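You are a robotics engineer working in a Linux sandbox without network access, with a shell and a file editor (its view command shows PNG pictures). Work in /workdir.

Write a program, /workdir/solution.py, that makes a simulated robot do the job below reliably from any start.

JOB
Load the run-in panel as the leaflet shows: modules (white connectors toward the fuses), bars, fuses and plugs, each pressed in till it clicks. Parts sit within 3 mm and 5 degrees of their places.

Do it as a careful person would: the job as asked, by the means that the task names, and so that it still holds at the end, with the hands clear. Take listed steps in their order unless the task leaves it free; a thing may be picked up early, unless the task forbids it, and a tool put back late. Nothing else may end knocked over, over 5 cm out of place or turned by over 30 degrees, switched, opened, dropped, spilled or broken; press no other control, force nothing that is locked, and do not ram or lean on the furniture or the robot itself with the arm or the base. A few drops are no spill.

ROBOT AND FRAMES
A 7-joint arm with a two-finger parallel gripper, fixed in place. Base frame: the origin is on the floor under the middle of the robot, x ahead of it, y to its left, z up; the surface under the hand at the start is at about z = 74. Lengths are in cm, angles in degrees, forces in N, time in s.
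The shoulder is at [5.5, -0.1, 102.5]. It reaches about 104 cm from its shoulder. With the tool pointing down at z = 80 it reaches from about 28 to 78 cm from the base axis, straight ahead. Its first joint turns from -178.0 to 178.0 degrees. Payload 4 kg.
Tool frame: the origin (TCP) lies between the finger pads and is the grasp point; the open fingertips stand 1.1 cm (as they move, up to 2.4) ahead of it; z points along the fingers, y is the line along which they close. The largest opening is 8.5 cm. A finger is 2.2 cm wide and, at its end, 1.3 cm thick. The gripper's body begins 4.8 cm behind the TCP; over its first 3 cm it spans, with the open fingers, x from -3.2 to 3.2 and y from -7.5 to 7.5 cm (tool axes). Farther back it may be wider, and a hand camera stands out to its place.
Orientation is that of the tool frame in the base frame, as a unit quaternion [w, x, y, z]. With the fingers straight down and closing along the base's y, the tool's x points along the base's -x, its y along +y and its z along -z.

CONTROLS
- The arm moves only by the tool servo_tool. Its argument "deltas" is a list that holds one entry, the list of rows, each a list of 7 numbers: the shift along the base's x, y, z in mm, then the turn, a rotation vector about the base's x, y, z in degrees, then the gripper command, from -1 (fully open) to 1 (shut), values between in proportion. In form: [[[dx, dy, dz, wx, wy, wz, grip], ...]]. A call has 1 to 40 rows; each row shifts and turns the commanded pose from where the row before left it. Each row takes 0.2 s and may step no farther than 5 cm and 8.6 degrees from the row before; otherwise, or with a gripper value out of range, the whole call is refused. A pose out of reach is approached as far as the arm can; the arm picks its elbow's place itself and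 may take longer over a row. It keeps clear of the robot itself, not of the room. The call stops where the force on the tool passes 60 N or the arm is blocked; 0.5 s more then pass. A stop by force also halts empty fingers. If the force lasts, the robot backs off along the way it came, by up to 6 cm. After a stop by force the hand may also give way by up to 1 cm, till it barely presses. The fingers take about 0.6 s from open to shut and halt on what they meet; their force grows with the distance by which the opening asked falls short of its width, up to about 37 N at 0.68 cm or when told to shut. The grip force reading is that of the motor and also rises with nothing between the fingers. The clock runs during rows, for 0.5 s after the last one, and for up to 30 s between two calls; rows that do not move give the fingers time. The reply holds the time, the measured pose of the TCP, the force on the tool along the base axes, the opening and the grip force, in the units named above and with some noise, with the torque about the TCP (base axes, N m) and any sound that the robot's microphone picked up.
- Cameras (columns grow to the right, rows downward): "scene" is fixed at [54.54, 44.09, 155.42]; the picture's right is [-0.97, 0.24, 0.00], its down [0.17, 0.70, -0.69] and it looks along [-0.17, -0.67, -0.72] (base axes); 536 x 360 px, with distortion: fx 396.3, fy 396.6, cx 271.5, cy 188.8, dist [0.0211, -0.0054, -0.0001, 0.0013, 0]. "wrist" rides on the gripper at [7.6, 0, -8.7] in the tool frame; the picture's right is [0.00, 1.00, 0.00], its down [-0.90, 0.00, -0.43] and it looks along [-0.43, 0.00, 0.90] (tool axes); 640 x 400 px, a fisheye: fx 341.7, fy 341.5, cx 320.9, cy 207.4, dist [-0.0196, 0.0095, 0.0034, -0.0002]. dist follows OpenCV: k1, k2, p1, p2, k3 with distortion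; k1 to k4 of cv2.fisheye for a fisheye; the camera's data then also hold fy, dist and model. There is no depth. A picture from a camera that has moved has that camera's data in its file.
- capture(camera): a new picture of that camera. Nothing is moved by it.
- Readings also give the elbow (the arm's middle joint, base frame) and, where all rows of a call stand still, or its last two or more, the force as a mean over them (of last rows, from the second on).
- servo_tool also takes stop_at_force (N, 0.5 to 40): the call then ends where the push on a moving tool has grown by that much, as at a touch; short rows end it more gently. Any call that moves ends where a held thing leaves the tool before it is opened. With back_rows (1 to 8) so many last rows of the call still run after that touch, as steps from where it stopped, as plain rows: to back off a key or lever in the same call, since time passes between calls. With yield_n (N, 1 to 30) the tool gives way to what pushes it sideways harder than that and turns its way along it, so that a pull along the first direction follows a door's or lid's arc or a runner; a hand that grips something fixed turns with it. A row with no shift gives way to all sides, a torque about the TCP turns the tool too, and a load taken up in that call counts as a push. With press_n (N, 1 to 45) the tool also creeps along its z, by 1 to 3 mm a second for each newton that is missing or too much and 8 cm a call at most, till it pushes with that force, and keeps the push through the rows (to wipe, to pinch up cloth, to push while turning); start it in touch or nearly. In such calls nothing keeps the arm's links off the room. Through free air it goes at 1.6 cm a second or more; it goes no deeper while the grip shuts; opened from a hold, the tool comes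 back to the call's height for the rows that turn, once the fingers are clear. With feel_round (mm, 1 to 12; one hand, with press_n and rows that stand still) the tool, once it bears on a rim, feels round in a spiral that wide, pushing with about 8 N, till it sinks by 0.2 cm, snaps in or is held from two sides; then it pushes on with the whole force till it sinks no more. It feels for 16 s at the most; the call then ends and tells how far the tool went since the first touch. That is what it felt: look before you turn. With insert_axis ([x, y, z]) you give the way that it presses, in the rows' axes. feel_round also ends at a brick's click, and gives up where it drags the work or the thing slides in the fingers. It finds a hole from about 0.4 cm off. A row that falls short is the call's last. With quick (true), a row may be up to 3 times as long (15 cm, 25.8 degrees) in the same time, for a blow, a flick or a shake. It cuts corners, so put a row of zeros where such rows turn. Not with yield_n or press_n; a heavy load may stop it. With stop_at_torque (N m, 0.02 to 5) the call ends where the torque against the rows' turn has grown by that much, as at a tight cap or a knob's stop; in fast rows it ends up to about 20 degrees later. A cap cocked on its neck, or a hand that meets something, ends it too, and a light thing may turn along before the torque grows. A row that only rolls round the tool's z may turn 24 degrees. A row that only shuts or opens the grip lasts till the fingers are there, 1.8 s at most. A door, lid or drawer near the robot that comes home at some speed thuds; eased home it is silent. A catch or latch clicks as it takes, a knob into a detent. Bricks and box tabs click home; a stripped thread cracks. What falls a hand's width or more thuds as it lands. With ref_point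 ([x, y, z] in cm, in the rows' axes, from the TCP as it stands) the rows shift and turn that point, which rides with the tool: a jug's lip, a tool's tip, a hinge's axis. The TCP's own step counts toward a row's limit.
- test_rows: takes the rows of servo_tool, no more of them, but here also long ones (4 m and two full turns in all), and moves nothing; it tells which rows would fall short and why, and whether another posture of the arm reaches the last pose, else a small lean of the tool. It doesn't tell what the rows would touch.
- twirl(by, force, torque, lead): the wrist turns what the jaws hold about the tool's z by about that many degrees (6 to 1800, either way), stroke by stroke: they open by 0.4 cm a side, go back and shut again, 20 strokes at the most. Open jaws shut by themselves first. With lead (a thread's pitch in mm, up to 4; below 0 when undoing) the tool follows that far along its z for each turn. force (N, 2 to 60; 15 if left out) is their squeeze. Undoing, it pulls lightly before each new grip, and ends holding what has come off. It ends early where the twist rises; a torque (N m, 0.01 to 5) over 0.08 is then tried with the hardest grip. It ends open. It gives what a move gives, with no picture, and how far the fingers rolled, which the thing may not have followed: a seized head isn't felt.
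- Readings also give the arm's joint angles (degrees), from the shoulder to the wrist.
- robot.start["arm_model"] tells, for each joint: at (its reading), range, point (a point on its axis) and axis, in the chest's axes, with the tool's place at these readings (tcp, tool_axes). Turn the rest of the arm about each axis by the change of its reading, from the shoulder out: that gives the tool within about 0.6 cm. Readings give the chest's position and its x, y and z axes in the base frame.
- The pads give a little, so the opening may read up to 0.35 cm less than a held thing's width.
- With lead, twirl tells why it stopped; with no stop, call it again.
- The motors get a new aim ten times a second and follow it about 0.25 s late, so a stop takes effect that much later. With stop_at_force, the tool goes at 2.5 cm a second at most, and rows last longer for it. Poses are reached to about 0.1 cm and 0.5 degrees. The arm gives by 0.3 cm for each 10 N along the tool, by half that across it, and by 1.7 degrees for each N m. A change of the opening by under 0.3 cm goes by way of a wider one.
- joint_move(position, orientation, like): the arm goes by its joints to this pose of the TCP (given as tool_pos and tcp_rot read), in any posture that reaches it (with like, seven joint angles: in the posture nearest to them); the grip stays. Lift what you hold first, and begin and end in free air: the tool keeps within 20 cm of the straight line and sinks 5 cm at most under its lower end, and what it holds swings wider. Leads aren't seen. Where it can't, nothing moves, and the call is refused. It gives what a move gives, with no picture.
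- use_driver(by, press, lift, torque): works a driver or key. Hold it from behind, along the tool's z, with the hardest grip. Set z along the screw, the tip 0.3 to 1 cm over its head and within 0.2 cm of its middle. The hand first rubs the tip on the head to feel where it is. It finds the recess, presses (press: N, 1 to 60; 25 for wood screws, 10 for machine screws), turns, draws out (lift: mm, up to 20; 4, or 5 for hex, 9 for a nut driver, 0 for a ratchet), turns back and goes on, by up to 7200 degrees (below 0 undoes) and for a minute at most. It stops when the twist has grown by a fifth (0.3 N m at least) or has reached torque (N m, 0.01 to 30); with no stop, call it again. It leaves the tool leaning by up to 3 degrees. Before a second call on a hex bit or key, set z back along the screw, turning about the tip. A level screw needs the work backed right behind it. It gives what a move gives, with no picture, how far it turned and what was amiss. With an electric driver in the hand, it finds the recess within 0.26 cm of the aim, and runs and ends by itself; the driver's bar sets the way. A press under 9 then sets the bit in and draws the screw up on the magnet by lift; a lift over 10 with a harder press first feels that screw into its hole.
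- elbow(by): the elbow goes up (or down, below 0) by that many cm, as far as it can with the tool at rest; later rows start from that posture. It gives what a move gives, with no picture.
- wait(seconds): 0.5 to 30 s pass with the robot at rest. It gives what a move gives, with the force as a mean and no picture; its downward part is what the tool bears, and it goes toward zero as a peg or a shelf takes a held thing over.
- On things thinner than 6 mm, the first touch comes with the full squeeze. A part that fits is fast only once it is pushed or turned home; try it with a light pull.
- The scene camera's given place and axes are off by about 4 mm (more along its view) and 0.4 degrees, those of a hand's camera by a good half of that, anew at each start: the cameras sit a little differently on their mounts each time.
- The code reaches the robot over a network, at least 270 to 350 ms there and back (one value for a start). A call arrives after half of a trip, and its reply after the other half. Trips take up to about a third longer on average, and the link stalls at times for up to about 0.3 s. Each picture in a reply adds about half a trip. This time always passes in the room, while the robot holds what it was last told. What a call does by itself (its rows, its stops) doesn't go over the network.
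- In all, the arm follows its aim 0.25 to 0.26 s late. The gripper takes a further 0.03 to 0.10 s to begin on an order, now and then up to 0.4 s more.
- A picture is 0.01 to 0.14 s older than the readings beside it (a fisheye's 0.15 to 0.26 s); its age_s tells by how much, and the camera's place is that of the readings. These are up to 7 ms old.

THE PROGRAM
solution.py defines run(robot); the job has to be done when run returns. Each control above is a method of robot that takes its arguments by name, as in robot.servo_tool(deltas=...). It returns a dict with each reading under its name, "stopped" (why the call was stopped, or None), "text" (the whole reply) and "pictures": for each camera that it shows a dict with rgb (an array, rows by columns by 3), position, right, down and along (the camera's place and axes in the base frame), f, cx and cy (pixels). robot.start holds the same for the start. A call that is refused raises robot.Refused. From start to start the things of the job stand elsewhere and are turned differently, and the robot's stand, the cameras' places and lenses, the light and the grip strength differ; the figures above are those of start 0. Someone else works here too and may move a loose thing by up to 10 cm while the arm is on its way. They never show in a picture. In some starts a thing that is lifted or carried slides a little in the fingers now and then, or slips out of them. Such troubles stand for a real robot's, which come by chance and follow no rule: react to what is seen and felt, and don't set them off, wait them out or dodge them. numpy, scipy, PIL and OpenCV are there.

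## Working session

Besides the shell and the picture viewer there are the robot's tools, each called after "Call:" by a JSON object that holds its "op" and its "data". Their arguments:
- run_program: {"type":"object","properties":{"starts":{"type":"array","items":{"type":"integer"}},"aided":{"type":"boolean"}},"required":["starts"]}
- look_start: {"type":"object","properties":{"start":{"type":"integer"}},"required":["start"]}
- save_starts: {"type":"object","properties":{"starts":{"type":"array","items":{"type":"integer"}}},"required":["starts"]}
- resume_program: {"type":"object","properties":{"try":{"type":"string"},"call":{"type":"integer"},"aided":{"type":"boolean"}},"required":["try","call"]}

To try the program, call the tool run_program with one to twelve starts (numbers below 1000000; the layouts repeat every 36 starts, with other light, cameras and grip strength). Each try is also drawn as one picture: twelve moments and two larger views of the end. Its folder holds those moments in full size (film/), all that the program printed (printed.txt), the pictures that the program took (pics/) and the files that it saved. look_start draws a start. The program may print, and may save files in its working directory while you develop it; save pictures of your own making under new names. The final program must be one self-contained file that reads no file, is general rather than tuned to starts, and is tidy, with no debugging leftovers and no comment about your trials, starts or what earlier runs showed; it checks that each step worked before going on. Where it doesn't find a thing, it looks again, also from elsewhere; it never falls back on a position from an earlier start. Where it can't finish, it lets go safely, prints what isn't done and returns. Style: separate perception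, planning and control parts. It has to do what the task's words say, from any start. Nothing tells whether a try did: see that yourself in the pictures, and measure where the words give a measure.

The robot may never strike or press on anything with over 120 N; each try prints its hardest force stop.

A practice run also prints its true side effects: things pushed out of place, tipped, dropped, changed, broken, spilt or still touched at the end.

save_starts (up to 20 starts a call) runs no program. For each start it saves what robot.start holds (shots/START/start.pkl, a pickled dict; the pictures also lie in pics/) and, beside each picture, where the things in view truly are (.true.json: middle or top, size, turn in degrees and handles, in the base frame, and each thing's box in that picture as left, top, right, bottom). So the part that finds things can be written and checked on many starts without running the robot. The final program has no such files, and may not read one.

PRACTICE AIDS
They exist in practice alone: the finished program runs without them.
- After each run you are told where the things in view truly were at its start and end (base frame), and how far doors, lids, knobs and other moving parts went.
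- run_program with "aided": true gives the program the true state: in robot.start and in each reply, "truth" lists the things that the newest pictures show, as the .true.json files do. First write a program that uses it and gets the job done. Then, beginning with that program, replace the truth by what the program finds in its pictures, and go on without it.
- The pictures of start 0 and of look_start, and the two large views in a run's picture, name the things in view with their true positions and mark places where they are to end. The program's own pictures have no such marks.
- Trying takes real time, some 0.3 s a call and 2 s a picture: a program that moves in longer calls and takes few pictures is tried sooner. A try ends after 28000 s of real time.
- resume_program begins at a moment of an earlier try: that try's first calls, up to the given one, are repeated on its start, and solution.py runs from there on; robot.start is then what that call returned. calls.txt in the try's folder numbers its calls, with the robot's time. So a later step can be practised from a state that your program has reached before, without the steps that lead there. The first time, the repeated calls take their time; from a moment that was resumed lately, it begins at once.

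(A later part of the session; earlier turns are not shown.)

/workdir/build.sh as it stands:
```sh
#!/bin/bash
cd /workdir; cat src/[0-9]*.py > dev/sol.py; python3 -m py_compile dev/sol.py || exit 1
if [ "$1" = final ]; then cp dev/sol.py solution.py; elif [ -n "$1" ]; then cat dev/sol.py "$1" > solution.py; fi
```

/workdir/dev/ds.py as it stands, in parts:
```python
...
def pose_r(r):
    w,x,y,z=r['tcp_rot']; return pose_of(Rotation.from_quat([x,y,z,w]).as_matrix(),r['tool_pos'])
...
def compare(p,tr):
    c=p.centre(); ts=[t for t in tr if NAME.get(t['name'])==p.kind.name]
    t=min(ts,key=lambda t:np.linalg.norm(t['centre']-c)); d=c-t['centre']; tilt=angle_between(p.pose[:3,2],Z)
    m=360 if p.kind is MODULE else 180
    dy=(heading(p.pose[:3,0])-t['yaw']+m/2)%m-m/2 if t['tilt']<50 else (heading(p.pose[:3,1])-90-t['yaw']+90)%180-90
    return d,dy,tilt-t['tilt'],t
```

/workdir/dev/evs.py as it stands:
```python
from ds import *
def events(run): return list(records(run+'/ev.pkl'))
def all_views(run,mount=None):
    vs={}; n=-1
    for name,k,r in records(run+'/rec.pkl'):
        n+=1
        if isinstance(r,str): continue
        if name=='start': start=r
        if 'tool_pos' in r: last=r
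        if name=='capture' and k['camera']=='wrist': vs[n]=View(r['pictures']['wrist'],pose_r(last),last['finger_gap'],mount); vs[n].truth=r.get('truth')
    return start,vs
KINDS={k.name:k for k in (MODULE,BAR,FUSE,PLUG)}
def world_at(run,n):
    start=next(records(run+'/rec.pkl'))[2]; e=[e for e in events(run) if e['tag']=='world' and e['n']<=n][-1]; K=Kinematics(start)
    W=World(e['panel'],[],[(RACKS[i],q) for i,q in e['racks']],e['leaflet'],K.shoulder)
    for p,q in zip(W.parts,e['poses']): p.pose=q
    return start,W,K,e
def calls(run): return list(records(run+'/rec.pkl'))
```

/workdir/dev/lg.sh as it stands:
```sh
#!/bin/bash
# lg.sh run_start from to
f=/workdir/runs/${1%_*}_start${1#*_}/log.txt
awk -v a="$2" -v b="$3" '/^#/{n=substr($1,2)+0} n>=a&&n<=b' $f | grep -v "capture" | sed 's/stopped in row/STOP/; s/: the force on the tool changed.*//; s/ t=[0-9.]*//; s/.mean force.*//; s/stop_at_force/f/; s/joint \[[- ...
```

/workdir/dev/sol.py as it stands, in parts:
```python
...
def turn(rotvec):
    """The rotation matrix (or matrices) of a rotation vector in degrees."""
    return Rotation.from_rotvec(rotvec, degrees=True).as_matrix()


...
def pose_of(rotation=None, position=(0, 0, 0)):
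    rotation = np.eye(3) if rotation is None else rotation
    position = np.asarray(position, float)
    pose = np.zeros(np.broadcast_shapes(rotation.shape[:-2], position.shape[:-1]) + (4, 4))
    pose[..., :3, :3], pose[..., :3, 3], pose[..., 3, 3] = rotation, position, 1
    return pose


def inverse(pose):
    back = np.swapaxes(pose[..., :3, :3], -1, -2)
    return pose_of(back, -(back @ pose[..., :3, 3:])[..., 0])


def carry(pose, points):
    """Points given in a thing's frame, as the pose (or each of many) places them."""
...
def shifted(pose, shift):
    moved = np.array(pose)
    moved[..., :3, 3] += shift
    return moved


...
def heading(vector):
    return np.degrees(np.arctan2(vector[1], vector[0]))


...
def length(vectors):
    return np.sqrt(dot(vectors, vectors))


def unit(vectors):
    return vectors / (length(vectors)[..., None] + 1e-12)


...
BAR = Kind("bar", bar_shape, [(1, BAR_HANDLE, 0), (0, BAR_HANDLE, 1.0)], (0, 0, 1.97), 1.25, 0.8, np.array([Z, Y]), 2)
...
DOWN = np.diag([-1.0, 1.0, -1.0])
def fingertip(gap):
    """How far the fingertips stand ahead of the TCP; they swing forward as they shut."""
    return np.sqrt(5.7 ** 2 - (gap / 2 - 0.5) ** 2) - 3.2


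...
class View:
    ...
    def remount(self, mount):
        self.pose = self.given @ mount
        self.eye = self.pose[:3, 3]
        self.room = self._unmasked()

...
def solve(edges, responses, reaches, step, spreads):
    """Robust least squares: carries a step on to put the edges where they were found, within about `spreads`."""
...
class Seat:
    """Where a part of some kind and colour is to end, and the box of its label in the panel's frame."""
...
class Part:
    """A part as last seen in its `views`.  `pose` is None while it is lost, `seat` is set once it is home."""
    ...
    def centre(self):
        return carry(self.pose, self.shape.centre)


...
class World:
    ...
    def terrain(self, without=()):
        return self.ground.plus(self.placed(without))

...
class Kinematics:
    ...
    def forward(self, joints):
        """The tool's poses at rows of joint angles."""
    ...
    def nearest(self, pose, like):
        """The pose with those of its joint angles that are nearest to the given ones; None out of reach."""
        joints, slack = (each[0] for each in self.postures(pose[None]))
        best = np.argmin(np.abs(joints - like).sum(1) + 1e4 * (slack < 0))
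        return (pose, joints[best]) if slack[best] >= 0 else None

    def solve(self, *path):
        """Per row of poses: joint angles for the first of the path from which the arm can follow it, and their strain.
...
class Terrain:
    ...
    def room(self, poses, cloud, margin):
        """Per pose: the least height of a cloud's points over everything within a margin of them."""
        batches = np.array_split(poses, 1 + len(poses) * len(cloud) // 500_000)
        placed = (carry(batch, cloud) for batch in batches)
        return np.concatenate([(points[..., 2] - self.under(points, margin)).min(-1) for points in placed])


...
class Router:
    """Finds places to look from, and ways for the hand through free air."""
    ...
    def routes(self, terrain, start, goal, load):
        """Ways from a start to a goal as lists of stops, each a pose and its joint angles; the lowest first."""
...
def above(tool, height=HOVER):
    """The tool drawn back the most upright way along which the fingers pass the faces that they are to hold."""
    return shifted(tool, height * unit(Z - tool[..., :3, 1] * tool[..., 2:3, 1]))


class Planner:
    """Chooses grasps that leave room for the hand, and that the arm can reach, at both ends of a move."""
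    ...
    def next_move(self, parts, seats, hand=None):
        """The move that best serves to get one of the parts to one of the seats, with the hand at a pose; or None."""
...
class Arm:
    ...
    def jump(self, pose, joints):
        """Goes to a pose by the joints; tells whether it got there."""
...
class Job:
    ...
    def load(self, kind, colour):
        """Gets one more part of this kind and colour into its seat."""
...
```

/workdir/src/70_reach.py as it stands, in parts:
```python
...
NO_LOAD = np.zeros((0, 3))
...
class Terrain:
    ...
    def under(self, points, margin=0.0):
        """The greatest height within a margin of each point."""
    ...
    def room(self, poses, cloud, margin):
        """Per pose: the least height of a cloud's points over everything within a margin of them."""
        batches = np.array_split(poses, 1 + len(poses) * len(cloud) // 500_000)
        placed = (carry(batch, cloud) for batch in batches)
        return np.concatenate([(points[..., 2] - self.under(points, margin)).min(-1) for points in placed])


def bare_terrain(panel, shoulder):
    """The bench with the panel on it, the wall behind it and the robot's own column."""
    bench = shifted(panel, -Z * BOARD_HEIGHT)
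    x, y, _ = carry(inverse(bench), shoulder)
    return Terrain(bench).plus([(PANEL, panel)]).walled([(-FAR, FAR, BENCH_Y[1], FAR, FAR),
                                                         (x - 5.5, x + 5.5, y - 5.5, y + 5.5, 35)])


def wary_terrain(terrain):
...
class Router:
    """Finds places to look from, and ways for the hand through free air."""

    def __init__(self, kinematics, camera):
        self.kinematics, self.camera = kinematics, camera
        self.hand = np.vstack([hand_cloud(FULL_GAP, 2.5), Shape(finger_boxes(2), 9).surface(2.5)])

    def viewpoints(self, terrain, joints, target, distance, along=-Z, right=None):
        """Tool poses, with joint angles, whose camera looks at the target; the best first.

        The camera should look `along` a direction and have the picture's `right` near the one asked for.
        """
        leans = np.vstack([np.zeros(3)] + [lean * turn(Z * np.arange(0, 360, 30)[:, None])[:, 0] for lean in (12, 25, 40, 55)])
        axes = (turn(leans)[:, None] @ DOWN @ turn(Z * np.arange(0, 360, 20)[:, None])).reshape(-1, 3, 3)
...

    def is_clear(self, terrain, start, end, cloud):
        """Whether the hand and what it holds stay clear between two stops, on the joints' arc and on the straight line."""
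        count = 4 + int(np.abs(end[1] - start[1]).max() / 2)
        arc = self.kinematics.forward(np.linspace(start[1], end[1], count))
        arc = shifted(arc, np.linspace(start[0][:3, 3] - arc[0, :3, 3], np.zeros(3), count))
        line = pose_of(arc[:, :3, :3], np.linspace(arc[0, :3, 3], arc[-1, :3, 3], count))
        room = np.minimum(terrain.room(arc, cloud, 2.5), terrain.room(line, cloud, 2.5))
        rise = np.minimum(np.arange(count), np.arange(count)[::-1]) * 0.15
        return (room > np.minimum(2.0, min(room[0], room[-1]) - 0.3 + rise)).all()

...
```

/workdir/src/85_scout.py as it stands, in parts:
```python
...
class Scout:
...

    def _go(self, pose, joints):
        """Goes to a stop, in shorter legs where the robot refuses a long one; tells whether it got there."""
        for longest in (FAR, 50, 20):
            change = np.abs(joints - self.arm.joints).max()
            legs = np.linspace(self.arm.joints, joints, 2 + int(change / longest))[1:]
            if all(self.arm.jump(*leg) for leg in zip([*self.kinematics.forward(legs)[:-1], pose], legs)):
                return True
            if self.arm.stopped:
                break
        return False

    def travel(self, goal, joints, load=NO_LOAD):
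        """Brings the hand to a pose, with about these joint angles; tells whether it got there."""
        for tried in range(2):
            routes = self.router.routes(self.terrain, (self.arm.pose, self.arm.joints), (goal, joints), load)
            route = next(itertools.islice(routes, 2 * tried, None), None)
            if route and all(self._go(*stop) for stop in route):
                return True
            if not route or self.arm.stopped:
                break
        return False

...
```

```bash
cd /workdir && dev/lg.sh 012_1 395 470 190 | head -120
```

```text
#395 servo [0.6, -5.1, -20.0] {'f': 6} p=[35.11, -29.56, 80.24] F=[0.1, 0.3, 0.5] gap=1.71  
#396 servo [1.1, 1.1, 1.6] {'f': 6} p=[35.21, -29.43, 80.4] F=[-0.9, -0.7, 0.4] gap=1.71  
#397 servo [-0.0, -0.0, -25.0] {'f': 5} p=[35.34, -29.29, 77.97] F=[-1.0, 0.0, 0.0] gap=1.71  
#398 servo [-0.0, -0.0, -5.0] {'f': 2.5} p=[35.25, -29.35, 77.55] F=[-0.4, 0.4, 0.7] gap=1.71  
#399 servo [0.0, 0.0, 0.0]  p=[35.3, -29.38, 77.63] F=[0.2, 0.5, 0.5] gap=1.21  [
#400 servo [0.7, 0.7, 52.3]  p=[35.53, -29.19, 82.85] F=[1.3, -0.6, -0.6] gap=1.21  
#401 joint  p=[55.56, 6.14, 86.04] F=[0.1, 0.9, -0.5] gap=1.21 [6, 37, -1, 91, 1, 52, 82] 
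#402 servo [0.0, 0.0, -25.5] {'f': 6} p=[55.52, 6.14, 83.52] F=[0.1, -0.5, -0.5] gap=1.21  
  INHAND bar share 0.62 d [-0.01  0.05 -0.  ] rot [0.  0.4 0. ]
#404 servo [-0.5, 0.3, -8.1] {'f': 6} p=[55.49, 6.24, 82.52] F=[-0.2, 0.5, -0.1] gap=1.21  
#405 servo [0.6, -1.2, 1.6] {'f': 6} p=[55.56, 6.04, 82.84] F=[0.1, 0.5, 0.1] gap=1.21  
#406 servo [0.0, 0.0, -21.6] {'f': 6} p=[55.6, 5.95, 81.03] F=[0.5, -0.2, 0.1] gap=1.21  ['heard: snap', 'STOP 22
  INSERTED bar [0.17 0.04 0.  ] [-0.2 -0.   0.2] ['snap']
#407 servo [0.0, 0.0, 0.0]  p=[55.59, 5.95, 81.03] F=[-0.1, 0.2, -0.7] gap=1.73  [
#408 servo [0.0, 0.0, 15.0]  p=[55.62, 6.04, 82.51] F=[0.6, 0.2, -0.3] gap=1.73  
#409 servo [0.0, 0.0, 35.0]  p=[55.63, 5.92, 86.07] F=[-0.5, -0.8, 0.2] gap=1.73  
#410 servo [0.0, 0.0, 0.0]  p=[55.64, 5.93, 86.02] F=[-0.3, 0.0, 0.0] gap=8.46  [
  SITS bar True [-0.02  0.01  0.02] [-0.1 -0.5  0.1] share 0.66
  PLAN bar at [50.9 18.  -0.4] -> seat [-0.  0.  2.] cost 0.9 w 1.2 spare 0.65 lean [15, 15] 0.6s
#412 joint  p=[55.64, 5.9, 96.05] F=[-0.3, -0.2, -0.5] gap=8.46 [6, 30, -1, 82, 1, 68, 83] 
#413 joint  p=[66.54, -44.98, 92.57] F=[-1.3, 0.3, 0.0] gap=8.46 [-40, 63, 0, 26, -10, 80, -141] 
#414 joint  p=[66.54, -45.01, 82.5] F=[0.1, 0.0, 1.0] gap=8.46 [-40, 66, 0, 38, -10, 65, -138] 
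  CONFIRM bar True [-0.    0.01  0.  ] [-0.  -0.1 -0.2] share 0.67 up [-0.  0.  1.] 0.6s
  PLAN bar at [50.9 18.  -0.4] -> seat [-0.  0.  2.] cost 0.7 w 1.2 spare 0.65 lean [15, 15] 0.5s
#416 servo [0.0, 0.0, 0.0]  p=[66.53, -44.96, 82.48] F=[0.3, -0.4, 0.9] gap=2.53  [
#417 servo [0.0, -0.1, -20.0] {'f': 6} p=[66.57, -45.04, 80.41] F=[-0.8, -0.4, 0.3] gap=2.53  
#418 servo [-0.0, -0.0, -25.0] {'f': 5} p=[66.52, -44.9, 77.97] F=[0.9, -0.4, -0.4] gap=2.53  
#419 servo [-0.0, -0.0, -5.0] {'f': 2.5} p=[66.54, -44.94, 77.52] F=[-0.7, 0.6, 0.2] gap=2.53  
#420 servo [0.0, 0.0, 0.0]  p=[66.54, -44.94, 77.56] F=[0.0, -1.3, 1.2] gap=1.2  [
#421 servo [0.1, 0.5, 50.4]  p=[66.52, -44.91, 82.49] F=[0.1, 0.0, -0.9] gap=1.2  
  PRINT bar: the hand couldn't get there; trying again
#422 servo [0.0, 0.0, 30.0]  p=[66.63, -44.88, 85.57] F=[-1.0, 0.1, -1.1] gap=1.2  
#423 servo [0.0, 0.0, -98.7] {'f': 3} p=[66.53, -44.91, 77.57] F=[-0.6, 1.2, -0.3] gap=1.2  ['STOP 35
#424 servo [0.0, 0.0, 0.0]  p=[66.52, -44.89, 77.56] F=[0.2, -1.0, -0.6] gap=2.46  [
#425 servo [0.0, 0.0, 15.0]  p=[66.42, -44.83, 78.95] F=[0.1, 0.4, 0.3] gap=2.46  
#426 servo [0.0, 0.0, 35.0]  p=[66.49, -44.88, 82.49] F=[-0.2, 0.5, -0.8] gap=2.46  
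#427 servo [0.0, 0.0, 0.0]  p=[66.51, -44.89, 82.52] F=[0.2, -0.3, -0.5] gap=8.44  [
#428 joint  p=[66.49, -44.9, 87.54] F=[-0.1, -0.6, 1.0] gap=8.44 [-40, 63, 1, 34, -10, 71, -140] 
#429 joint  p=[68.16, -36.41, 91.33] F=[0.5, -0.3, 0.2] gap=8.44 [-6, 65, 18, 43, 35, 75, -109] 
#430 joint  p=[68.19, -36.39, 86.36] F=[-0.6, 0.1, -0.5] gap=8.44 [-6, 68, 18, 45, 35, 71, -113] 
#432 joint  p=[62.86, -45.01, 88.62] F=[0.1, 0.3, -0.6] gap=8.44 [-38, 53, -1, 54, 3, 56, -78] 
  SEARCH 1s [('bar', [50.8, 18.1, -0.4])]
  PLAN bar at [50.8 18.1 -0.4] -> seat [-0.  -6.6  2. ] cost 0.8 w 1.2 spare 0.65 lean [15, 15] 0.6s
#434 joint  p=[66.57, -44.91, 82.57] F=[0.1, 0.2, -0.3] gap=8.44 [-40, 65, 3, 38, -13, 65, -138] 
  CONFIRM bar True [-0.07  0.03 -0.  ] [-0.   0.  -0.2] share 0.66 up [ 0. -0.  1.] 0.6s
  PLAN bar at [50.8 18.  -0.4] -> seat [-0.  -6.6  2. ] cost 0.7 w 1.2 spare 0.65 lean [15, 15] 0.5s
#436 servo [0.0, 0.0, 0.0]  p=[66.57, -44.89, 82.57] F=[-0.2, 0.3, 1.0] gap=2.48  [
#437 servo [-0.7, 0.3, -20.0] {'f': 6} p=[66.47, -44.89, 80.66] F=[-0.4, 0.6, 0.3] gap=2.48  
#438 servo [0.2, 0.4, -1.4] {'f': 6} p=[66.56, -44.84, 80.41] F=[-0.1, 0.2, -0.5] gap=2.48  
#439 servo [-0.7, -0.1, -28.9] {'f': 2.5} p=[66.53, -44.78, 77.48] F=[-0.2, 0.9, 0.0] gap=2.48  
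#440 servo [0.0, 0.0, 0.0]  p=[66.53, -44.81, 77.51] F=[-0.2, -0.3, 0.4] gap=1.2  [
#441 servo [0.4, 0.5, 49.9]  p=[66.62, -44.89, 82.4] F=[-0.2, 0.1, -1.4] gap=1.2  
  PRINT bar: the hand couldn't get there; trying again
#442 servo [0.0, 0.0, 30.0]  p=[66.54, -44.73, 85.34] F=[-0.4, 0.0, -0.6] gap=1.2  
#443 servo [0.0, 0.0, -98.8] {'f': 3} p=[66.56, -44.73, 77.48] F=[0.3, 0.2, 0.0] gap=1.2  ['STOP 33
#444 servo [0.0, 0.0, 0.0]  p=[66.56, -44.74, 77.48] F=[-0.5, -0.4, -0.2] gap=2.46  [
#445 servo [0.0, 0.0, 15.0]  p=[66.55, -44.77, 79.0] F=[-0.6, -0.2, 0.2] gap=2.46  
#446 servo [0.0, 0.0, 35.0]  p=[66.59, -44.64, 82.57] F=[1.0, -0.1, 0.6] gap=2.46  
#447 servo [0.0, 0.0, 0.0]  p=[66.6, -44.63, 82.53] F=[0.6, -0.1, 0.1] gap=8.52  [
#448 joint  p=[66.58, -44.67, 87.61] F=[0.3, -0.2, -0.5] gap=8.52 [-40, 63, 1, 34, -10, 71, -141] 
#449 joint  p=[67.2, -35.96, 91.27] F=[0.2, 0.9, 0.5] gap=8.52 [-4, 56, 17, 63, 43, 58, -101] 
#450 joint  p=[67.17, -35.99, 86.26] F=[-0.9, -0.4, -0.1] gap=8.52 [-3, 60, 18, 65, 43, 54, -105] 
#452 joint  p=[62.98, -44.81, 88.58] F=[0.2, -0.7, -0.1] gap=8.52 [-38, 53, 0, 55, 2, 55, -77] 
  SEARCH 1s [('bar', [50.6, 18.1, -0.4])]
  PLAN bar at [50.6 18.1 -0.4] -> seat [-0.  0.  2.] cost 0.8 w 1.2 spare 0.65 lean [15, 15] 0.7s
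#454 joint  p=[66.6, -44.67, 82.52] F=[0.6, -0.3, 0.0] gap=8.52 [-39, 65, 3, 39, -13, 64, -139] 
  CONFIRM bar True [ 0.01 -0.02  0.  ] [ 0.   0.  -0.1] share 0.65 up [0. 0. 1.] 0.7s
  PLAN bar at [50.6 18.  -0.4] -> seat [-0.  0.  2.] cost 0.7 w 1.2 spare 0.65 lean [15, 15] 0.5s
#456 servo [0.0, 0.0, 0.0]  p=[66.61, -44.67, 82.54] F=[0.3, 0.4, -1.2] gap=2.45  [
#457 servo [-0.1, 0.2, -20.0] {'f': 6} p=[66.54, -44.59, 80.53] F=[0.5, 0.8, -0.6] gap=2.45  
#458 servo [-0.0, -0.0, -25.0] {'f': 5} p=[66.49, -44.68, 77.98] F=[-0.5, -0.3, 1.1] gap=2.45  
#459 servo [-0.0, -0.0, -5.0] {'f': 2.5} p=[66.62, -44.71, 77.47] F=[0.3, 0.0, 0.0] gap=2.45  
#460 servo [0.0, 0.0, 0.0]  p=[66.62, -44.72, 77.48] F=[-0.9, 1.1, 1.7] gap=1.2  [
#461 servo [0.8, -0.6, 49.6]  p=[66.76, -44.72, 82.42] F=[0.7, 0.0, -0.9] gap=1.2  
  PRINT bar: the hand couldn't get there; trying again
#462 servo [0.0, 0.0, 30.0]  p=[66.64, -44.7, 85.43] F=[-0.1, 0.3, -0.8] gap=1.2  
#463 servo [0.0, 0.0, -99.6] {'f': 3} p=[66.59, -44.67, 77.46] F=[0.1, -1.0, 0.3] gap=1.2  ['STOP 34
#464 servo [0.0, 0.0, 0.0]  p=[66.59, -44.65, 77.45] F=[0.4, 0.7, -0.2] gap=2.47  [
#465 servo [0.0, 0.0, 15.0]  p=[66.52, -44.68, 78.94] F=[-0.3, 0.3, 0.2] gap=2.47  
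#466 servo [0.0, 0.0, 35.0]  p=[66.6, -44.77, 82.5] F=[0.3, -0.5, 0.2] gap=2.47  
#467 servo [0.0, 0.0, 0.0]  p=[66.62, -44.74, 82.53] F=[-0.3, -0.4, -0.7] gap=8.46  [
#468 joint  p=[66.58, -44.74, 87.55] F=[1.2, -0.2, 0.6] gap=8.46 [-40, 63, 1, 34, -10, 71, -141] 
#469 joint  p=[67.22, -36.05, 91.27] F=[-0.4, 0.4, 0.3] gap=8.46 [-4, 56, 17, 64, 43, 57, -101] 
#470 joint  p=[67.23, -36.05, 86.16] F=[-0.1, -0.5, -0.6] gap=8.46 [-3, 61, 18, 65, 44, 54, -105] 
```

```bash
cd /workdir && ./build.sh && cat > dev/t25.py <<'E'
from evs import *
run='runs/012_start1'; C=calls(run); st,W,K,e=world_at(run,421)
r=C[421][2]; A=pose_r(r); qa=np.array(r['joint angles'])
seats=[Seat(BAR,'metal',s) for s in e['seats']]
P=Planner(W,K); bar=min([p for p in W.parts if p.kind is BAR and p.pose is not None],key=lambda p:length(p.centre()-A[:3,3]))
m=P.next_move([bar],seats,e['hand']); print(m.cost, carry(inverse(W.panel),bar.centre()), heading((inverse(W.panel)@bar.pose)[:3,0]))
bar.pose=None; T=W.terrain(); tool=m.goal@m.grasp
j,s=K.solve(above(tool)[None],tool[None]); print(qa,j,s)
R=Router(K,np.eye(4)); load=carry(inverse(m.grasp),bar.shape.outline); cloud=np.vstack([R.hand,load])
print('start room',[T.room(A[None],cloud,mg) for mg in (0,.3,.8,1.6,2.5)])
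print('leaflet',carry(inverse(W.panel),W.leaflet[:3,3]))
for first in (0,2.5,5,10,16,24):
    n=K.nearest(shifted(A,Z*first),qa); print(first,None if n is None else n[1].round())
arc=K.forward(np.linspace(qa,j[0],21)); print(T.room(arc,cloud,2.5).round(1)); print(carry(inverse(W.panel),arc[:,:3,3]).round(0))
print(len(list(R.routes(T,(A,qa),(above(tool),j[0]),load))))
E
OMP_NUM_THREADS=1 python3 dev/t25.py
```

```text
0.7023173633398346 [50.903 18.036 -0.419] -93.04634432559227
[ -39.9   65.5    1.5   38.4  -11.3   64.5 -138.8] [[ 18.576  32.874  -0.    101.475  18.167  51.935  59.477]] [0.003]
start room [array([4.956]), array([4.956]), array([4.956]), array([4.39]), array([4.389])]
leaflet [10. 23. -1.]
0 [ -40.   65.   -0.   39.  -10.   64. -139.]
2.5 [ -40.   64.   -0.   37.  -10.   67. -140.]
5 [ -40.   63.    0.   34.   -9.   71. -141.]
10 [ -40.   63.    0.   26.   -9.   79. -142.]
16 None
24 None
[  4.4   3.8   3.9 -13.4 -14.2 -10.   -4.6  -2.3  -0.8   0.9  -2.2  -1.9  -1.5  -1.   -0.3   0.4   1.1   2.1   2.6   2.9   3.8]
[[51. 17.  7.]
 [48. 18.  7.]
 [44. 19.  7.]
 [41. 19.  7.]
 [38. 19.  7.]
 [34. 19.  8.]
 [31. 19.  8.]
 [28. 19.  8.]
 [25. 18.  8.]
 [22. 17.  8.]
 [19. 16.  8.]
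 [17. 15.  9.]
 [14. 14.  9.]
 [12. 12.  9.]
 [ 9. 11.  9.]
 [ 7.  9.  9.]
 [ 5.  8. 10.]
 [ 4.  6. 10.]
 [ 2.  4. 10.]
 [ 1.  2. 10.]
 [-1. -0. 11.]]
0
```

```bash
cd /workdir && cp -r src snap/src_03 && python3 - <<'E'
p='src/70_reach.py'; s=open(p).read()
i=s.index("    def is_clear(self, terrain, start, end, cloud):")
s=s[:i]+'''    def legs(self, start, end, longest):
        """The stops that part a move into legs in which no joint turns by more than so many degrees."""
        joints = np.linspace(start[1], end[1], 2 + int(np.abs(end[1] - start[1]).max() / longest))
        return list(zip(self.kinematics.forward(joints), joints))[1:-1] + [end]

    def is_clear(self, terrain, start, end, cloud):
        """Whether the hand and what it holds stay clear between two stops, on the joints' arcs and on straight lines."""
        stops, arcs, lines = [start] + self.legs(start, end, self.LEG), [], []
        for (_, first), (_, last) in zip(stops, stops[1:]):
            arc = self.kinematics.forward(np.linspace(first, last, 4 + int(np.abs(last - first).max() / 2)))
            arcs.append(arc)
            lines.append(pose_of(arc[:, :3, :3], np.linspace(arc[0, :3, 3], arc[-1, :3, 3], len(arc))))
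        arc, line = np.vstack(arcs), np.vstack(lines)
        errors = np.linspace((start[0] - arc[0])[:3, 3], (end[0] - arc[-1])[:3, 3], len(arc))
        room = np.minimum(*(terrain.clearance(shifted(poses, errors), cloud) for poses in (arc, line)))
        # Close to a stop in a tight place it is enough that it gets no tighter.
        way = np.r_[0, np.cumsum(length(np.diff(arc[:, :3, 3], axis=0)) + 15 * length(np.diff(arc[:, :3, 0], axis=0)))]
        needs = [max(room[i], 0.5) - 0.15 + 0.15 * np.maximum(np.abs(way - way[i]) - 2, 0) for i in (0, -1)]
        return (room > np.minimum(2.0, np.minimum(*needs))).all()

    def _exits(self, terrain, stop, hub, cloud):
        """Ways from a stop up and toward the hub, as their lengths and their stops."""
        yield 0, [stop]
        inward = (hub - stop[0])[:3, 3] * [1, 1, 0]
        for up, toward in ((2.5, 0), (5, 0), (10, 0), (16, 0), (24, 0), (8, 12), (16, 15), (16, 30), (25, 25)):
            shifts = [Z * up] if not toward else [Z * 4, Z * up + unit(inward) * min(toward, length(inward))]
            stops = [self.kinematics.nearest(shifted(stop[0], shift), stop[1]) for shift in shifts]
            if None not in stops and (not toward or self.is_clear(terrain, *stops, cloud)):
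                yield up + toward, [stop] + stops

    def routes(self, terrain, start, goal, load):
        """Ways from a start to a goal as lists of stops, each a pose and its joint angles; the shortest first."""
        cloud = np.vstack([self.hand, load])
        if self.is_clear(terrain, start, goal, cloud):
            yield [goal]
        outward = unit((terrain.bench[:3, 3] - self.kinematics.shoulder) * [1, 1, 0])
        hub = pose_of(DOWN @ turn(Z * (-90 - heading(outward))), self.kinematics.shoulder + 42 * outward + 3 * Z)
        pairs = itertools.product(*(self._exits(terrain, stop, hub, cloud) for stop in (start, goal)))
        pairs = sorted(pairs, key=lambda pair: pair[0][0] + pair[1][0])[1:]
        for by_hub, ((_, first), (_, last)) in itertools.product((False, True), pairs):
            middle = first[-1:] + [self.kinematics.nearest(hub, (first[-1][1] + last[-1][1]) / 2)] * by_hub + last[-1:]
            if None not in middle and all(self.is_clear(terrain, *leg, cloud) for leg in zip(middle, middle[1:])):
                yield first[1:] + middle[1:-1] + last[::-1]


'''
s=s.replace('''    """Finds places to look from, and ways for the hand through free air."""

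''','''    """Finds places to look from, and ways for the hand through free air."""

    LEG = 70

''')
s=s.replace('''        return np.concatenate([(points[..., 2] - self.under(points, margin)).min(-1) for points in placed])
''','''        return np.concatenate([(points[..., 2] - self.under(points, margin)).min(-1) for points in placed])

    def clearance(self, poses, cloud):
        """Per pose: about how far a cloud stays from everything, above it or beside it, up to 2.5 cm."""
        clearance = np.full(len(poses), -np.inf)
        for margin in (2.5, 1.6, 0.8, 0.3):
            left = np.nonzero(clearance < margin)[0]
            if len(left):
                clearance[left] = np.maximum(clearance[left], np.minimum(self.room(poses[left], cloud, margin), margin))
        return clearance
''')
open(p,'w').write(s)
p='src/85_scout.py'; s=open(p).read()
i=s.index("    def _go("); j=s.index("    def travel(")
s=s[:i]+'''    def _go(self, stop):
        """Goes to a stop, in shorter legs where the robot refuses a long one; tells whether it got there."""
        for longest in (self.router.LEG, 35, 15):
            if all(self.arm.jump(*leg) for leg in self.router.legs((self.arm.pose, self.arm.joints), stop, longest)):
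                return True
            if self.arm.stopped:
                break
        return False

'''+s[j:]
s=s.replace("all(self._go(*stop) for stop in route)","all(self._go(stop) for stop in route)")
open(p,'w').write(s)
E
./build.sh; OMP_NUM_THREADS=1 python3 dev/t25.py | tail -1
cat > dev/t26.py <<'E'
"""routes offline for the logged joint moves"""
from evs import *
import time
for run in sys.argv[1:]:
    C=calls(run); evw=[e for e in events(run) if e['tag']=='world']; out=[]; t0=time.time()
    for e in evw[::4]:
        n=e['n']; st,W,K,_=world_at(run,n); T=W.terrain(); R=Router(K,np.eye(4))
        m=n+1
        while m<len(C) and C[m][0]=='joint_move': m+=1
        if m==n+1 or isinstance(C[m-1][2],str): continue
        a=[c[2] for c in C[:n+1] if not isinstance(c[2],str) and 'tool_pos' in c[2]][-1]; b=C[m-1][2]
        r=next(R.routes(T,(pose_r(a),np.array(a['joint angles'])),(pose_r(b),np.array(b['joint angles'])),NO_LOAD),None)
        out.append((m-n-1,r and len(r)))
    print(run,out,f'{time.time()-t0:.1f}s')
E
OMP_NUM_THREADS=1 python3 dev/t26.py runs/012_start7 runs/012_start1 runs/012_start27 runs/012_start4
```

```text
60
runs/012_start7 [(1, 1), (1, 3), (3, 3), (1, 1), (1, 1), (2, 2), (2, 2), (1, 1), (1, 1), (2, 2), (1, 2), (1, 1), (1, 1), (1, 1), (3, 3), (1, 1), (2, 2), (1, 1), (1, 1), (1, 1), (1, 1), (1, 1), (1, 1), (1, 1)] 12.8s
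runs/012_start1 [(2, 2), (1, 1), (1, 1), (1, 1), (2, 1), (2, 2), (2, 2), (3, 2), (1, 1), (2, 2), (2, 2), (1, 1), (1, 1), (1, 1), (1, 1), (1, 1)] 7.4s
runs/012_start27 [(1, 1), (2, 2), (1, 1), (3, 3), (1, 1), (1, 1), (1, 1), (1, 1), (2, 2), (1, 1), (1, 1), (1, 1), (1, 1)] 3.6s
runs/012_start4 [(1, 1), (2, 2), (1, 1), (2, 2), (2, 2), (2, 2), (1, 1), (2, 2), (3, 2), (1, 1), (3, 2), (1, 1), (1, 1)] 4.4s
```

```bash
cd /workdir && OMP_NUM_THREADS=1 python3 dev/t23.py 012 fuse | cut -c1-190; OMP_NUM_THREADS=1 python3 dev/t23.py 012 module 2.2 | cut -c1-190
```

```text
start17 293 bench 73.98 low -0.06 top 0.62 stop 0 F 0.6>2.1 gap 1.89  3.6 w 1.9 spare 0.65 lean [48, 45] |  share 0.47 d [0.0.02 0.] rot [-0.-0.90. ]
start17 320 bench 73.98 low 0.37 top 1.01 stop 1 F 0.7>0.2 gap 1.87  2.6 w 1.9 spare 0.65 lean [52, 38] |  share 0.39 d [-0.010.020.] rot [-0.-0.7 -0. ]
start17 346 bench 73.98 low -0.01 top 0.48 stop 0 F 0.2>0.0 gap 1.86  3.5 w 1.9 spare 0.65 lean [52, 38] |  share 0.35 d [ 0.19 -0.080.01] rot [ 0.-0.6 -0. ]
start25 320 bench 74.04 low 0.15 top 0.53 stop 0 F -0.6>-0.2 gap 1.96  3.7 w 1.9 spare 0.65 lean [0, 0] |  pink fuse: it slipped out of the fingers; trying 
start25 336 bench 74.04 low 0.11 top 0.53 stop 0 F 0.2>-0.2 gap 1.91  3.7 w 1.9 spare 0.65 lean [0, 0] |  share 0.60 d [-0.150.02 -0.] rot [ 0.0.3 -0. ]
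start25 355 bench 74.04 low 0.03 top 0.54 stop 0 F -0.3>-1.2 gap 1.92  3.1 w 1.9 spare 0.65 lean [52, 38] |  share 0.17 d [0.12 0.03 0.01] rot [-0.0.10. ]
start25 386 bench 74.04 low -0.01 top 0.54 stop 0 F -0.4>0.4 gap 1.86  3.1 w 1.9 spare 0.65 lean [52, 38] |  share 0.46 d [ 0.13 -0.020.01] rot [ 0.-0.5 -0. ]
start25 418 bench 74.04 low 0.29 top 0.54 stop 0 F -0.7>-0.6 gap 1.92  3.7 w 1.9 spare 0.65 lean [0, 0] |  share 0.51 d [-0.130.060.] rot [-0. -1.0.]
start25 437 bench 74.04 low -0.01 top 0.54 stop 0 F 0.0>1.1 gap 1.88  3.1 w 1.9 spare 0.65 lean [53, 38] |  share 0.25 d [ 0.12 -0.0.01] rot [-0.-0.50. ]
start25 463 bench 74.04 low 0.08 top 0.53 stop 1 F 0.3>0.3 gap 0.0  3.1 w 1.9 spare 0.65 lean [53, 38] |  orange fuse: the fingers didn't close on it as th
start25 477 bench 74.04 low 0.15 top 0.54 stop 0 F 0.1>-0.8 gap 1.91  3.7 w 1.9 spare 0.65 lean [0, 0] |  share 0.37 d [-0.04 -0.04 -0.] rot [-0.0.3 -0. ]
start25 495 bench 74.04 low -0.02 top 0.54 stop 0 F 0.1>1.1 gap 1.92  3.1 w 1.9 spare 0.65 lean [53, 38] |  share 0.38 d [-0.020.030.] rot [-0.-0.60. ]
start25 518 bench 74.04 low -0.00 top 0.53 stop 0 F -0.4>-0.5 gap 0.01  3.4 w 1.9 spare 0.65 lean [53, 38] |  purple fuse: the fingers didn't close on it as th
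start25 534 bench 74.04 low 0.21 top 0.54 stop 0 F -0.3>-0.5 gap 1.88  3.6 w 1.9 spare 0.65 lean [0, 0] |  share 0.44 d [-0.090.02 -0.] rot [0.0.8 0. ]
start25 552 bench 74.04 low -0.02 top 0.54 stop 0 F 0.4>0.3 gap 1.92  3.0 w 1.9 spare 0.65 lean [52, 38] |  share 0.39 d [ 0.17 -0.010.01] rot [ 0.-0.4 -0. ]
start26 347 bench 73.96 low -0.03 top 0.45 stop 0 F 0.1>1.4 gap 1.92  3.5 w 1.9 spare 0.65 lean [52, 38] |  share 0.45 d [ 0.16 -0.060.01] rot [ 0.-1.2 -0. ]
start26 374 bench 73.96 low 0.10 top 0.45 stop 0 F -0.1>-0.3 gap 1.93  3.7 w 1.9 spare 0.65 lean [0, 0] |  share 0.61 d [ 0.12 -0.020.02] rot [0.1.1 0. ]
start26 393 bench 73.96 low -0.04 top 0.46 stop 0 F -0.1>1.1 gap 1.91  3.0 w 1.9 spare 0.65 lean [52, 38] |  share 0.50 d [ 0.12 -0.020.01] rot [-0.-0.40. ]
start26 419 bench 73.96 low 0.08 top 0.46 stop 0 F 0.8>-0.2 gap 1.92  5.0 w 1.9 spare 0.65 lean [8, 8] |  share 0.55 d [-0.08 -0.0.] rot [-0.0.60. ]
start26 438 bench 73.96 low -0.02 top 0.46 stop 0 F 0.0>0.4 gap 1.93  3.0 w 1.9 spare 0.65 lean [53, 38] |  share 0.57 d [-0.03 -0.01 -0.] rot [-0.-0.30. ]
start4 330 bench 74.00 low 0.33 top 1.03 stop 0 F -0.1>-0.6 gap 1.89  4.7 w 1.9 spare 0.65 lean [6, 23] |  share 0.43 d [0.12 0.02 0.01] rot [-0.-1.1 -0. ]
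start4 350 bench 74.00 low -0.03 top 0.50 stop 0 F 0.9>1.6 gap 1.91  2.7 w 1.9 spare 0.65 lean [52, 37] |  share 0.42 d [ 0.14 -0.0.] rot [ 0.-0.5 -0. ]
start4 376 bench 74.00 low -0.05 top 0.49 stop 0 F 0.7>1.4 gap 1.9  3.5 w 1.9 spare 0.65 lean [45, 45] |  share 0.34 d [ 0.02 -0.030.] rot [ 0.-0.2 -0. ]
start4 407 bench 74.00 low 0.09 top 0.50 stop 0 F 0.5>-0.6 gap 0.03  3.3 w 1.9 spare 0.65 lean [0, 0] |  purple fuse: the fingers didn't close on it as th
start4 424 bench 74.00 low 0.00 top 0.50 stop 0 F -0.1>0.7 gap 1.92  3.9 w 1.9 spare 0.65 lean [7, 8] |  share 0.43 d [-0.090.04 -0.] rot [-0.1.30. ]
start4 444 bench 74.00 low -0.02 top 0.50 stop 0 F 0.1>1.1 gap 1.91  2.7 w 1.9 spare 0.65 lean [52, 37] |  share 0.50 d [0.14 0.03 0.01] rot [-0.-0.40. ]
start6 353 bench 74.02 low 0.11 top 0.52 stop 0 F -0.1>0.4 gap 1.92  3.6 w 1.9 spare 0.65 lean [0, 0] |  share 0.65 d [-0.120.09 -0.] rot [-0.-0.7 -0. ]
start6 371 bench 74.02 low 0.07 top 0.52 stop 0 F -0.7>0.9 gap 1.89  3.0 w 1.9 spare 0.65 lean [52, 38] |  share 0.51 d [0.05 0.02 0.] rot [ 0.-0.6 -0. ]
start6 398 bench 74.02 low 0.06 top 0.52 stop 0 F 0.0>-0.2 gap 0.03  3.7 w 1.9 spare 0.65 lean [52, 38] |  orange fuse: the fingers didn't close on it as th
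start6 415 bench 74.02 low 0.19 top 0.52 stop 0 F -0.5>-0.3 gap 1.89  3.7 w 1.9 spare 0.65 lean [0, 0] |  share 0.36 d [-0.11 -0.02 -0.01] rot [ 0.0.2 -0. 
start6 432 bench 74.02 low -0.02 top 0.52 stop 0 F -0.5>0.6 gap 1.9  3.0 w 1.9 spare 0.65 lean [53, 38] |  share 0.42 d [-0.060.01 -0.] rot [-0.-0.1 -0. ]
start6 457 bench 74.02 low 0.09 top 0.52 stop 0 F -0.6>0.3 gap 1.93  4.0 w 1.9 spare 0.28 lean [0, 0] |  share 0.43 d [-0.04 -0.040.] rot [ 0.2. -0.]
start6 475 bench 74.02 low -0.03 top 0.52 stop 0 F 0.3>0.0 gap 1.87  3.0 w 1.9 spare 0.65 lean [52, 38] |  share 0.54 d [0.10.03 0.01] rot [-0.-0.2 -0. ]
start7 633 bench 74.01 low 0.04 top 0.51 stop 0 F 0.0>-1.0 gap 1.92  2.7 w 1.9 spare 0.65 lean [53, 37] |  share 0.42 d [-0.04 -0.03 -0.] rot [ 0.-0.2 -0. ]
start7 658 bench 74.01 low -0.03 top 0.50 stop 0 F 0.5>2.1 gap 1.9  2.7 w 1.9 spare 0.65 lean [52, 37] |  share 0.45 d [ 0.09 -0.030.] rot [ 0.-0.3 -0. ]
start7 690 bench 74.01 low 0.51 top 1.51 stop 0 F -0.4>-1.1 gap 1.88  5.0 w 1.9 spare 0.28 lean [18, 23] |  share 0.57 d [0.02 0.01 0.01] rot [-0.-1.10. ]
start7 709 bench 74.01 low -0.02 top 0.51 stop 0 F 1.7>2.2 gap 1.91  2.7 w 1.9 spare 0.65 lean [52, 37] |  share 0.39 d [-0.05 -0.01 -0.01] rot [ 0.-0.2 -0.
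start7 739 bench 74.01 low 0.07 top 0.51 stop 0 F -0.3>-0.4 gap 1.88  3.4 w 1.9 spare 0.65 lean [0, 0] |  share 0.49 d [-0.030.0.] rot [-0.-1.80. ]
start1 82 bench 73.98 low 0.50 top 1.54 stop 0 F -0.1>0.1 gap 4.59  2.4 w 4.6 spare 0.65 lean [17, 15] |  share 0.32 d [-0.020.010.02] rot [ 0.1.7 -0. ]
start1 292 bench 73.98 low 0.72 top 2.51 stop 0 F 0.5>2.5 gap 2.1  3.2 w 3.2 spare 0.28 lean [27, 0] |  red module: the fingers didn't close on it as the
start1 344 bench 73.98 low 0.83 top 1.75 stop 0 F -0.6>4.3 gap 2.67  2.1 w 3.2 spare 0.65 lean [17, 8] |  red module: the fingers didn't close on it as the
start1 363 bench 73.98 low 0.84 top 1.54 stop 0 F -0.4>1.5 gap 3.21  3.0 w 3.2 spare 0.28 lean [14, 22] |  share 0.46 d [0.07 0.04 0.01] rot [-0.3.0.]
start4 102 bench 74.00 low 0.61 top 1.55 stop 0 F 0.2>0.1 gap 4.62  3.3 w 4.6 spare 0.65 lean [24, 24] |  share 0.62 d [ 0.05 -0.020.03] rot [ 0.1.6 -0. ]
start4 249 bench 74.00 low 1.47 top 1.99 stop 0 F -0.5>-0.1 gap 3.24  2.7 w 3.2 spare 0.65 lean [3, 15] |  share 0.53 d [-0.030.06 -0.02] rot [-0.-0.9 -0. ]
start6 74 bench 74.02 low 0.70 top 2.49 stop 0 F 0.2>2.5 gap 2.16  2.6 w 3.2 spare 0.28 lean [25, 0] |  green module: the fingers didn't close on it as t
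start6 106 bench 74.02 low 0.52 top 2.45 stop 0 F -0.6>-0.1 gap 4.59  2.6 w 4.6 spare 0.65 lean [19, 11] |  share 0.42 d [-0.02 -0.05 -0.02] rot [-0.-0.40. ]
start6 248 bench 74.02 low 1.62 top 2.36 stop 0 F 0.6>0.8 gap 4.63  3.5 w 4.6 spare 0.65 lean [6, 31] |  share 0.63 d [-0.050.030.07] rot [-0.2.0.]
start7 86 bench 74.01 low 0.25 top 1.57 stop 0 F 0.3>-0.5 gap 3.18  5.1 w 3.2 spare 0.65 lean [59, 23]  |  share 0.29 d [-0.030.06 -0.] rot [-0.0.70. ]
start7 106 bench 74.01 low 1.89 top 5.69 stop 0 F -0.3>-0.9 gap 3.21  2.7 w 3.2 spare 0.65 lean [36, 52] |  share 0.50 d [-0.030.060.01] rot [ 0.-0.1 -0. ]
start7 240 bench 74.01 low 1.19 top 1.57 stop 1 F 0.9>2.8 gap 3.19  2.8 w 3.2 spare 0.65 lean [14, 22] |  share 0.62 d [-0.030.060.03] rot [ 0.1.1 -0. ]
start7 333 bench 74.01 low 0.83 top 2.32 stop 1 F 0.3>4.3 gap 2.7  3.0 w 3.2 spare 0.28 lean [32, 23] |  blue module: the fingers didn't close on it as th
start7 442 bench 74.01 low 1.33 top 1.73 stop 0 F 0.0>0.1 gap 2.62  2.5 w 3.2 spare 0.65 lean [6, 15] |  red module: the fingers didn't close on it as the
start7 458 bench 74.01 low 1.24 top 1.72 stop 0 F -0.5>0.3 gap 2.69  3.7 w 3.2 spare 0.28 lean [3, 7] |  red module: the fingers didn't close on it as the
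start7 472 bench 74.01 low 0.67 top 1.66 stop 0 F 0.1>1.6 gap 4.6  2.6 w 4.6 spare 0.65 lean [14, 11] |  share 0.53 d [0.03 0.01 0.03] rot [-0.0.40. ]
start7 537 bench 74.01 low 0.64 top 1.57 stop 0 F -0.3>-0.7 gap 4.6  2.9 w 4.6 spare 0.65 lean [24, 24] |  share 0.69 d [-0.020.010.02] rot [-0.1.50. ]
```

```bash
cd /workdir && cat > dev/t27.py <<'E'
from evs import *
ims=[]
for a in sys.argv[1:]:
    r,n=a.split(':'); n=int(n); run=f'runs/{r.split("_")[0]}_start{r.split("_")[1]}'; C=calls(run); _,vs=all_views(run)
    e=[e for e in events(run) if e['tag']=='confirm' and e['n']<=n][-1]; p=Part(KINDS[e['kind']],e['colour']); p.pose=e['pose']
    T=pose_r(C[n][2]); v=vs[e['n']]; v.remount(e['mount']); w=vs[min(k for k in vs if k>n)]; w.remount(e['mount'])
    t0=compare(p,v.truth)[3]; t1=compare(p,w.truth)[3]
    tip=T@pose_of(None,Z*fingertip(1.9))
    print(a,'true before (tip frame)',carry(inverse(tip),t0['centre']).round(2),'est',carry(inverse(tip),p.centre()).round(2),'after',((np.array(t1['centre'])-t0['centre'])).round(2),'in tool',((np.array(t1['centre'])-t0['centre'])@T[:3,:3]).round(2),'yaw',t0['yaw'],t1['yaw'],'tilt',t0['tilt'],t1['tilt'], 'fuse axes in tool',(T[:3,:3].T@p.pose[:3,2]).round(2))
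    for k in range(n-3,n+2): print('    ',k,C[k][2]['tool_pos'],C[k][2]['contact_force'],C[k][2]['finger_gap'],C[k][2]['finger_force'],[l for l in C[k][2]['text'].split('\n') if 'heard' in l or 'stopped' in l])
E
OMP_NUM_THREADS=1 python3 dev/t27.py 012_25:463 012_25:518 012_4:407 012_6:398 012_25:320
```

```text
012_25:463 true before (tip frame) [-0.3  -0.16  0.6 ] est [-0.36 -0.06  0.54] after [-0.1 -0.6  0. ] in tool [ 0.33 -0.26  0.44] yaw 55.0 31.0 tilt 90 90 fuse axes in tool [-0.61  0.   -0.79]
     460 [48.56, -39.08, 81.55] [-1.1, 0.8, 0.1] 3.19 0.1 []
     461 [48.66, -39.06, 79.35] [-0.5, 0.1, 0.0] 3.19 0.1 []
     462 [48.57, -39.05, 76.94] [-0.5, -0.5, 0.1] 3.19 0.0 []
     463 [48.57, -38.95, 76.41] [0.3, 0.1, 0.3] 3.19 0.0 []
     464 [48.56, -38.95, 76.41] [-0.3, 0.1, 0.3] 0.0 25.9 ['stopped in row 1: the held thing left the tool; the commanded pose is now the measured one']
012_25:518 true before (tip frame) [-0.28  0.08  0.49] est [-0.31  0.03  0.48] after [-3.6  4.6  0. ] in tool [-2.85 -3.45 -3.75] yaw 164.0 173.0 tilt 90 90 fuse axes in tool [-0.61  0.   -0.8 ]
     515 [0.79, -62.09, 81.49] [-0.2, 0.2, 0.3] 3.23 0.0 []
     516 [0.72, -62.09, 79.33] [0.1, 0.2, 0.3] 3.23 0.1 []
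     517 [0.7, -62.04, 76.9] [0.5, -0.2, -0.5] 3.23 0.1 []
     518 [0.71, -62.03, 76.32] [0.9, 0.6, -0.4] 3.23 0.0 []
     519 [0.71, -62.02, 76.33] [-0.6, 0.6, -0.5] 0.01 25.3 []
012_4:407 true before (tip frame) [ 0.41  0.04 -0.29] est [ 0.36 -0.   -0.24] after [ 3.3 -4.7  0. ] in tool [-4.5  -3.57 -0.02] yaw -16.0 -73.0 tilt 90 90 fuse axes in tool [-1. -0. -0.]
     404 [37.65, -60.02, 81.69] [0.3, 0.1, 0.5] 3.17 0.1 []
     405 [37.65, -59.91, 79.45] [-0.2, 0.7, -0.3] 3.17 0.1 []
     406 [37.67, -59.88, 77.05] [0.2, -0.4, -0.4] 3.17 0.0 []
     407 [37.68, -59.96, 76.49] [0.4, 0.2, 0.5] 3.17 0.1 []
     408 [37.66, -60.02, 76.48] [-0.6, -0.3, -0.6] 0.03 20.4 []
012_6:398 true before (tip frame) [-0.33 -0.1   0.54] est [-0.41 -0.12  0.48] after [-0.1 -1.9  0. ] in tool [1.14 0.25 1.5 ] yaw 94.0 43.0 tilt 90 90 fuse axes in tool [-0.61 -0.   -0.8 ]
     395 [19.09, -65.15, 81.44] [-0.3, 0.4, 0.2] 3.21 0.2 []
     396 [19.0, -65.18, 79.25] [0.0, -1.0, -0.1] 3.21 0.1 []
     397 [19.0, -65.1, 77.01] [0.0, -0.2, 0.5] 3.21 0.1 []
     398 [18.93, -65.11, 76.39] [-0.9, -0.3, 0.0] 3.21 0.0 []
     399 [18.94, -65.1, 76.4] [-0.3, -0.3, -0.2] 0.03 33.0 []
012_25:320 true before (tip frame) [-0.43 -0.06 -0.23] est [-0.31  0.01 -0.22] after [-0.1  0.2  0. ] in tool [0.22 0.02 0.  ] yaw 123.0 70.0 tilt 90 90 fuse axes in tool [ 1. -0.  0.]
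     317 [53.66, -36.1, 81.73] [0.3, -0.4, -1.3] 3.23 0.1 []
     318 [53.63, -36.06, 79.57] [0.1, -0.3, -0.1] 3.23 0.0 []
     319 [53.69, -35.97, 77.23] [-1.2, 0.4, 0.1] 3.23 0.0 []
     320 [53.63, -36.11, 76.55] [-0.1, 0.5, -0.6] 3.23 0.2 []
     321 [53.63, -36.1, 76.56] [-0.4, 0.5, -0.2] 1.96 32.6 []
```

```bash
cd /workdir && grep -h "heard" runs/012_start*/log.txt | grep -o "heard: [^']*" | sort | uniq -c; cat dev/t11.py dev/t19.py; grep -n "PLAN\|PRINT" runs/012_start27/log.txt | tail -8; python3 - <<'E'
import json,glob
for s in range(36):
    T={}
    for f in glob.glob(f'/workdir/shots/{s}/pics/*.true.json'):
        for t in json.load(open(f))['things']: T[(t['name'],tuple(t['centre']))]=t
    print(s,[(t['name'][:4],t['tilt']) for t in T.values() if t['name'] in('hold-down bar','supply link') and t['tilt']>4],[t['tilt'] for t in T.values() if t['name']=='plug-in module' and t['tilt']>25],len(T))
E
```

```text
      1 heard: pop
    122 heard: snap
from t12 import *
for s in map(int,sys.argv[1:]):
    st,W,vs,tr=world(s); seats=read_labels(W.panel,vs); P=Planner(W,Kinematics(st)); t=time.time(); o=f'{s}:'
    for kind,cols in STEPS:
        for col in cols:
            for k in range(4):
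                parts=[p for p in W.parts if p.kind is kind and p.colour==col and p.seat is None]
                free=[x for x in seats if x.kind is kind and x.colour==col and not any(p.seat is x for p in W.parts)]
                m=P.next_move(parts,free)
                if m is None:
                    o+=f' {col[:2]}:NONE'; p=parts[0]
                    if os.environ.get('WHY'): o+=f'\n  at {carry(inverse(W.panel),p.centre()).round(1)} up {p.pose[2,:3].round(2)}'+why(P,p,p.pose,W.terrain([p]))+f'\n  seat {carry(inverse(W.panel),free[0].pose[:3,3]).round(1)}'+why(P,p,free[0].pose,W.terrain([p]))+'\n'
                if m is None: parts[0].seat=free[0]; parts[0].pose=free[0].pose; break
                l=[angle_between((q@m.grasp)[:3,2],-Z) for q in (m.part.pose,m.goal)]
                if m.cost>2 or not m.seat or kind is FUSE: o+=f' {col[:2]}{"" if m.seat else "*"}:{m.cost:.1f}/w{m.width:.1f}/{l[0]:.0f},{l[1]:.0f}'
                m.part.pose=m.goal; m.part.seat=m.seat
                if m.seat: break
    print(o,f'{time.time()-t:.0f}s',flush=True)
from ds import *
for a in sys.argv[1:]:
    s,name=a.split(':'); s=int(s)
    st,W,vs,tr=world(s); P=Planner(W,Kinematics(st))
    for p in W.parts:
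        if p.colour==name: break
        p.pose=None
    t=time.time(); d=P.drag(p); I=inverse(W.panel)
    print(a,carry(I,p.centre()),d and (carry(I@d.tool,Z*fingertip(0)),heading((I@d.tool)[:3,0]),I[:3,:3]@d.shift),time.time()-t)
595:  PLAN none bar 1.5s
599:  PLAN none bar 1.7s
613:  PLAN none bar 1.6s
617:  PLAN none bar 1.3s
630:  PLAN none bar 1.7s
634:  PLAN none bar 1.2s
647:  PRINT Stopped: bar: there is no way to take it
649:  PRINT Not done: bar, pink fuse, orange fuse, purple fuse, white plug, yellow plug
0 [] [] 16
1 [] [] 16
2 [] [] 16
3 [] [] 16
4 [('hold', 90)] [] 16
5 [] [] 16
6 [] [] 16
7 [] [] 16
8 [('hold', 5)] [30] 16
9 [] [] 16
10 [] [] 16
11 [] [] 16
12 [] [] 16
13 [] [] 16
14 [('hold', 5), ('supp', 90)] [] 16
15 [] [] 16
16 [('hold', 5)] [] 16
17 [] [] 16
18 [] [] 16
19 [] [] 16
20 [('hold', 10)] [] 16
21 [] [] 16
22 [('hold', 12), ('hold', 5)] [] 16
23 [] [] 16
24 [('hold', 90)] [] 16
25 [('supp', 6)] [] 16
26 [] [] 16
27 [('hold', 90)] [] 16
28 [('hold', 5)] [] 16
29 [] [] 16
30 [('hold', 5)] [27] 16
31 [] [] 16
32 [] [] 16
33 [('hold', 6)] [] 16
34 [('hold', 12)] [] 16
35 [('hold', 6), ('supp', 90)] [] 16
```

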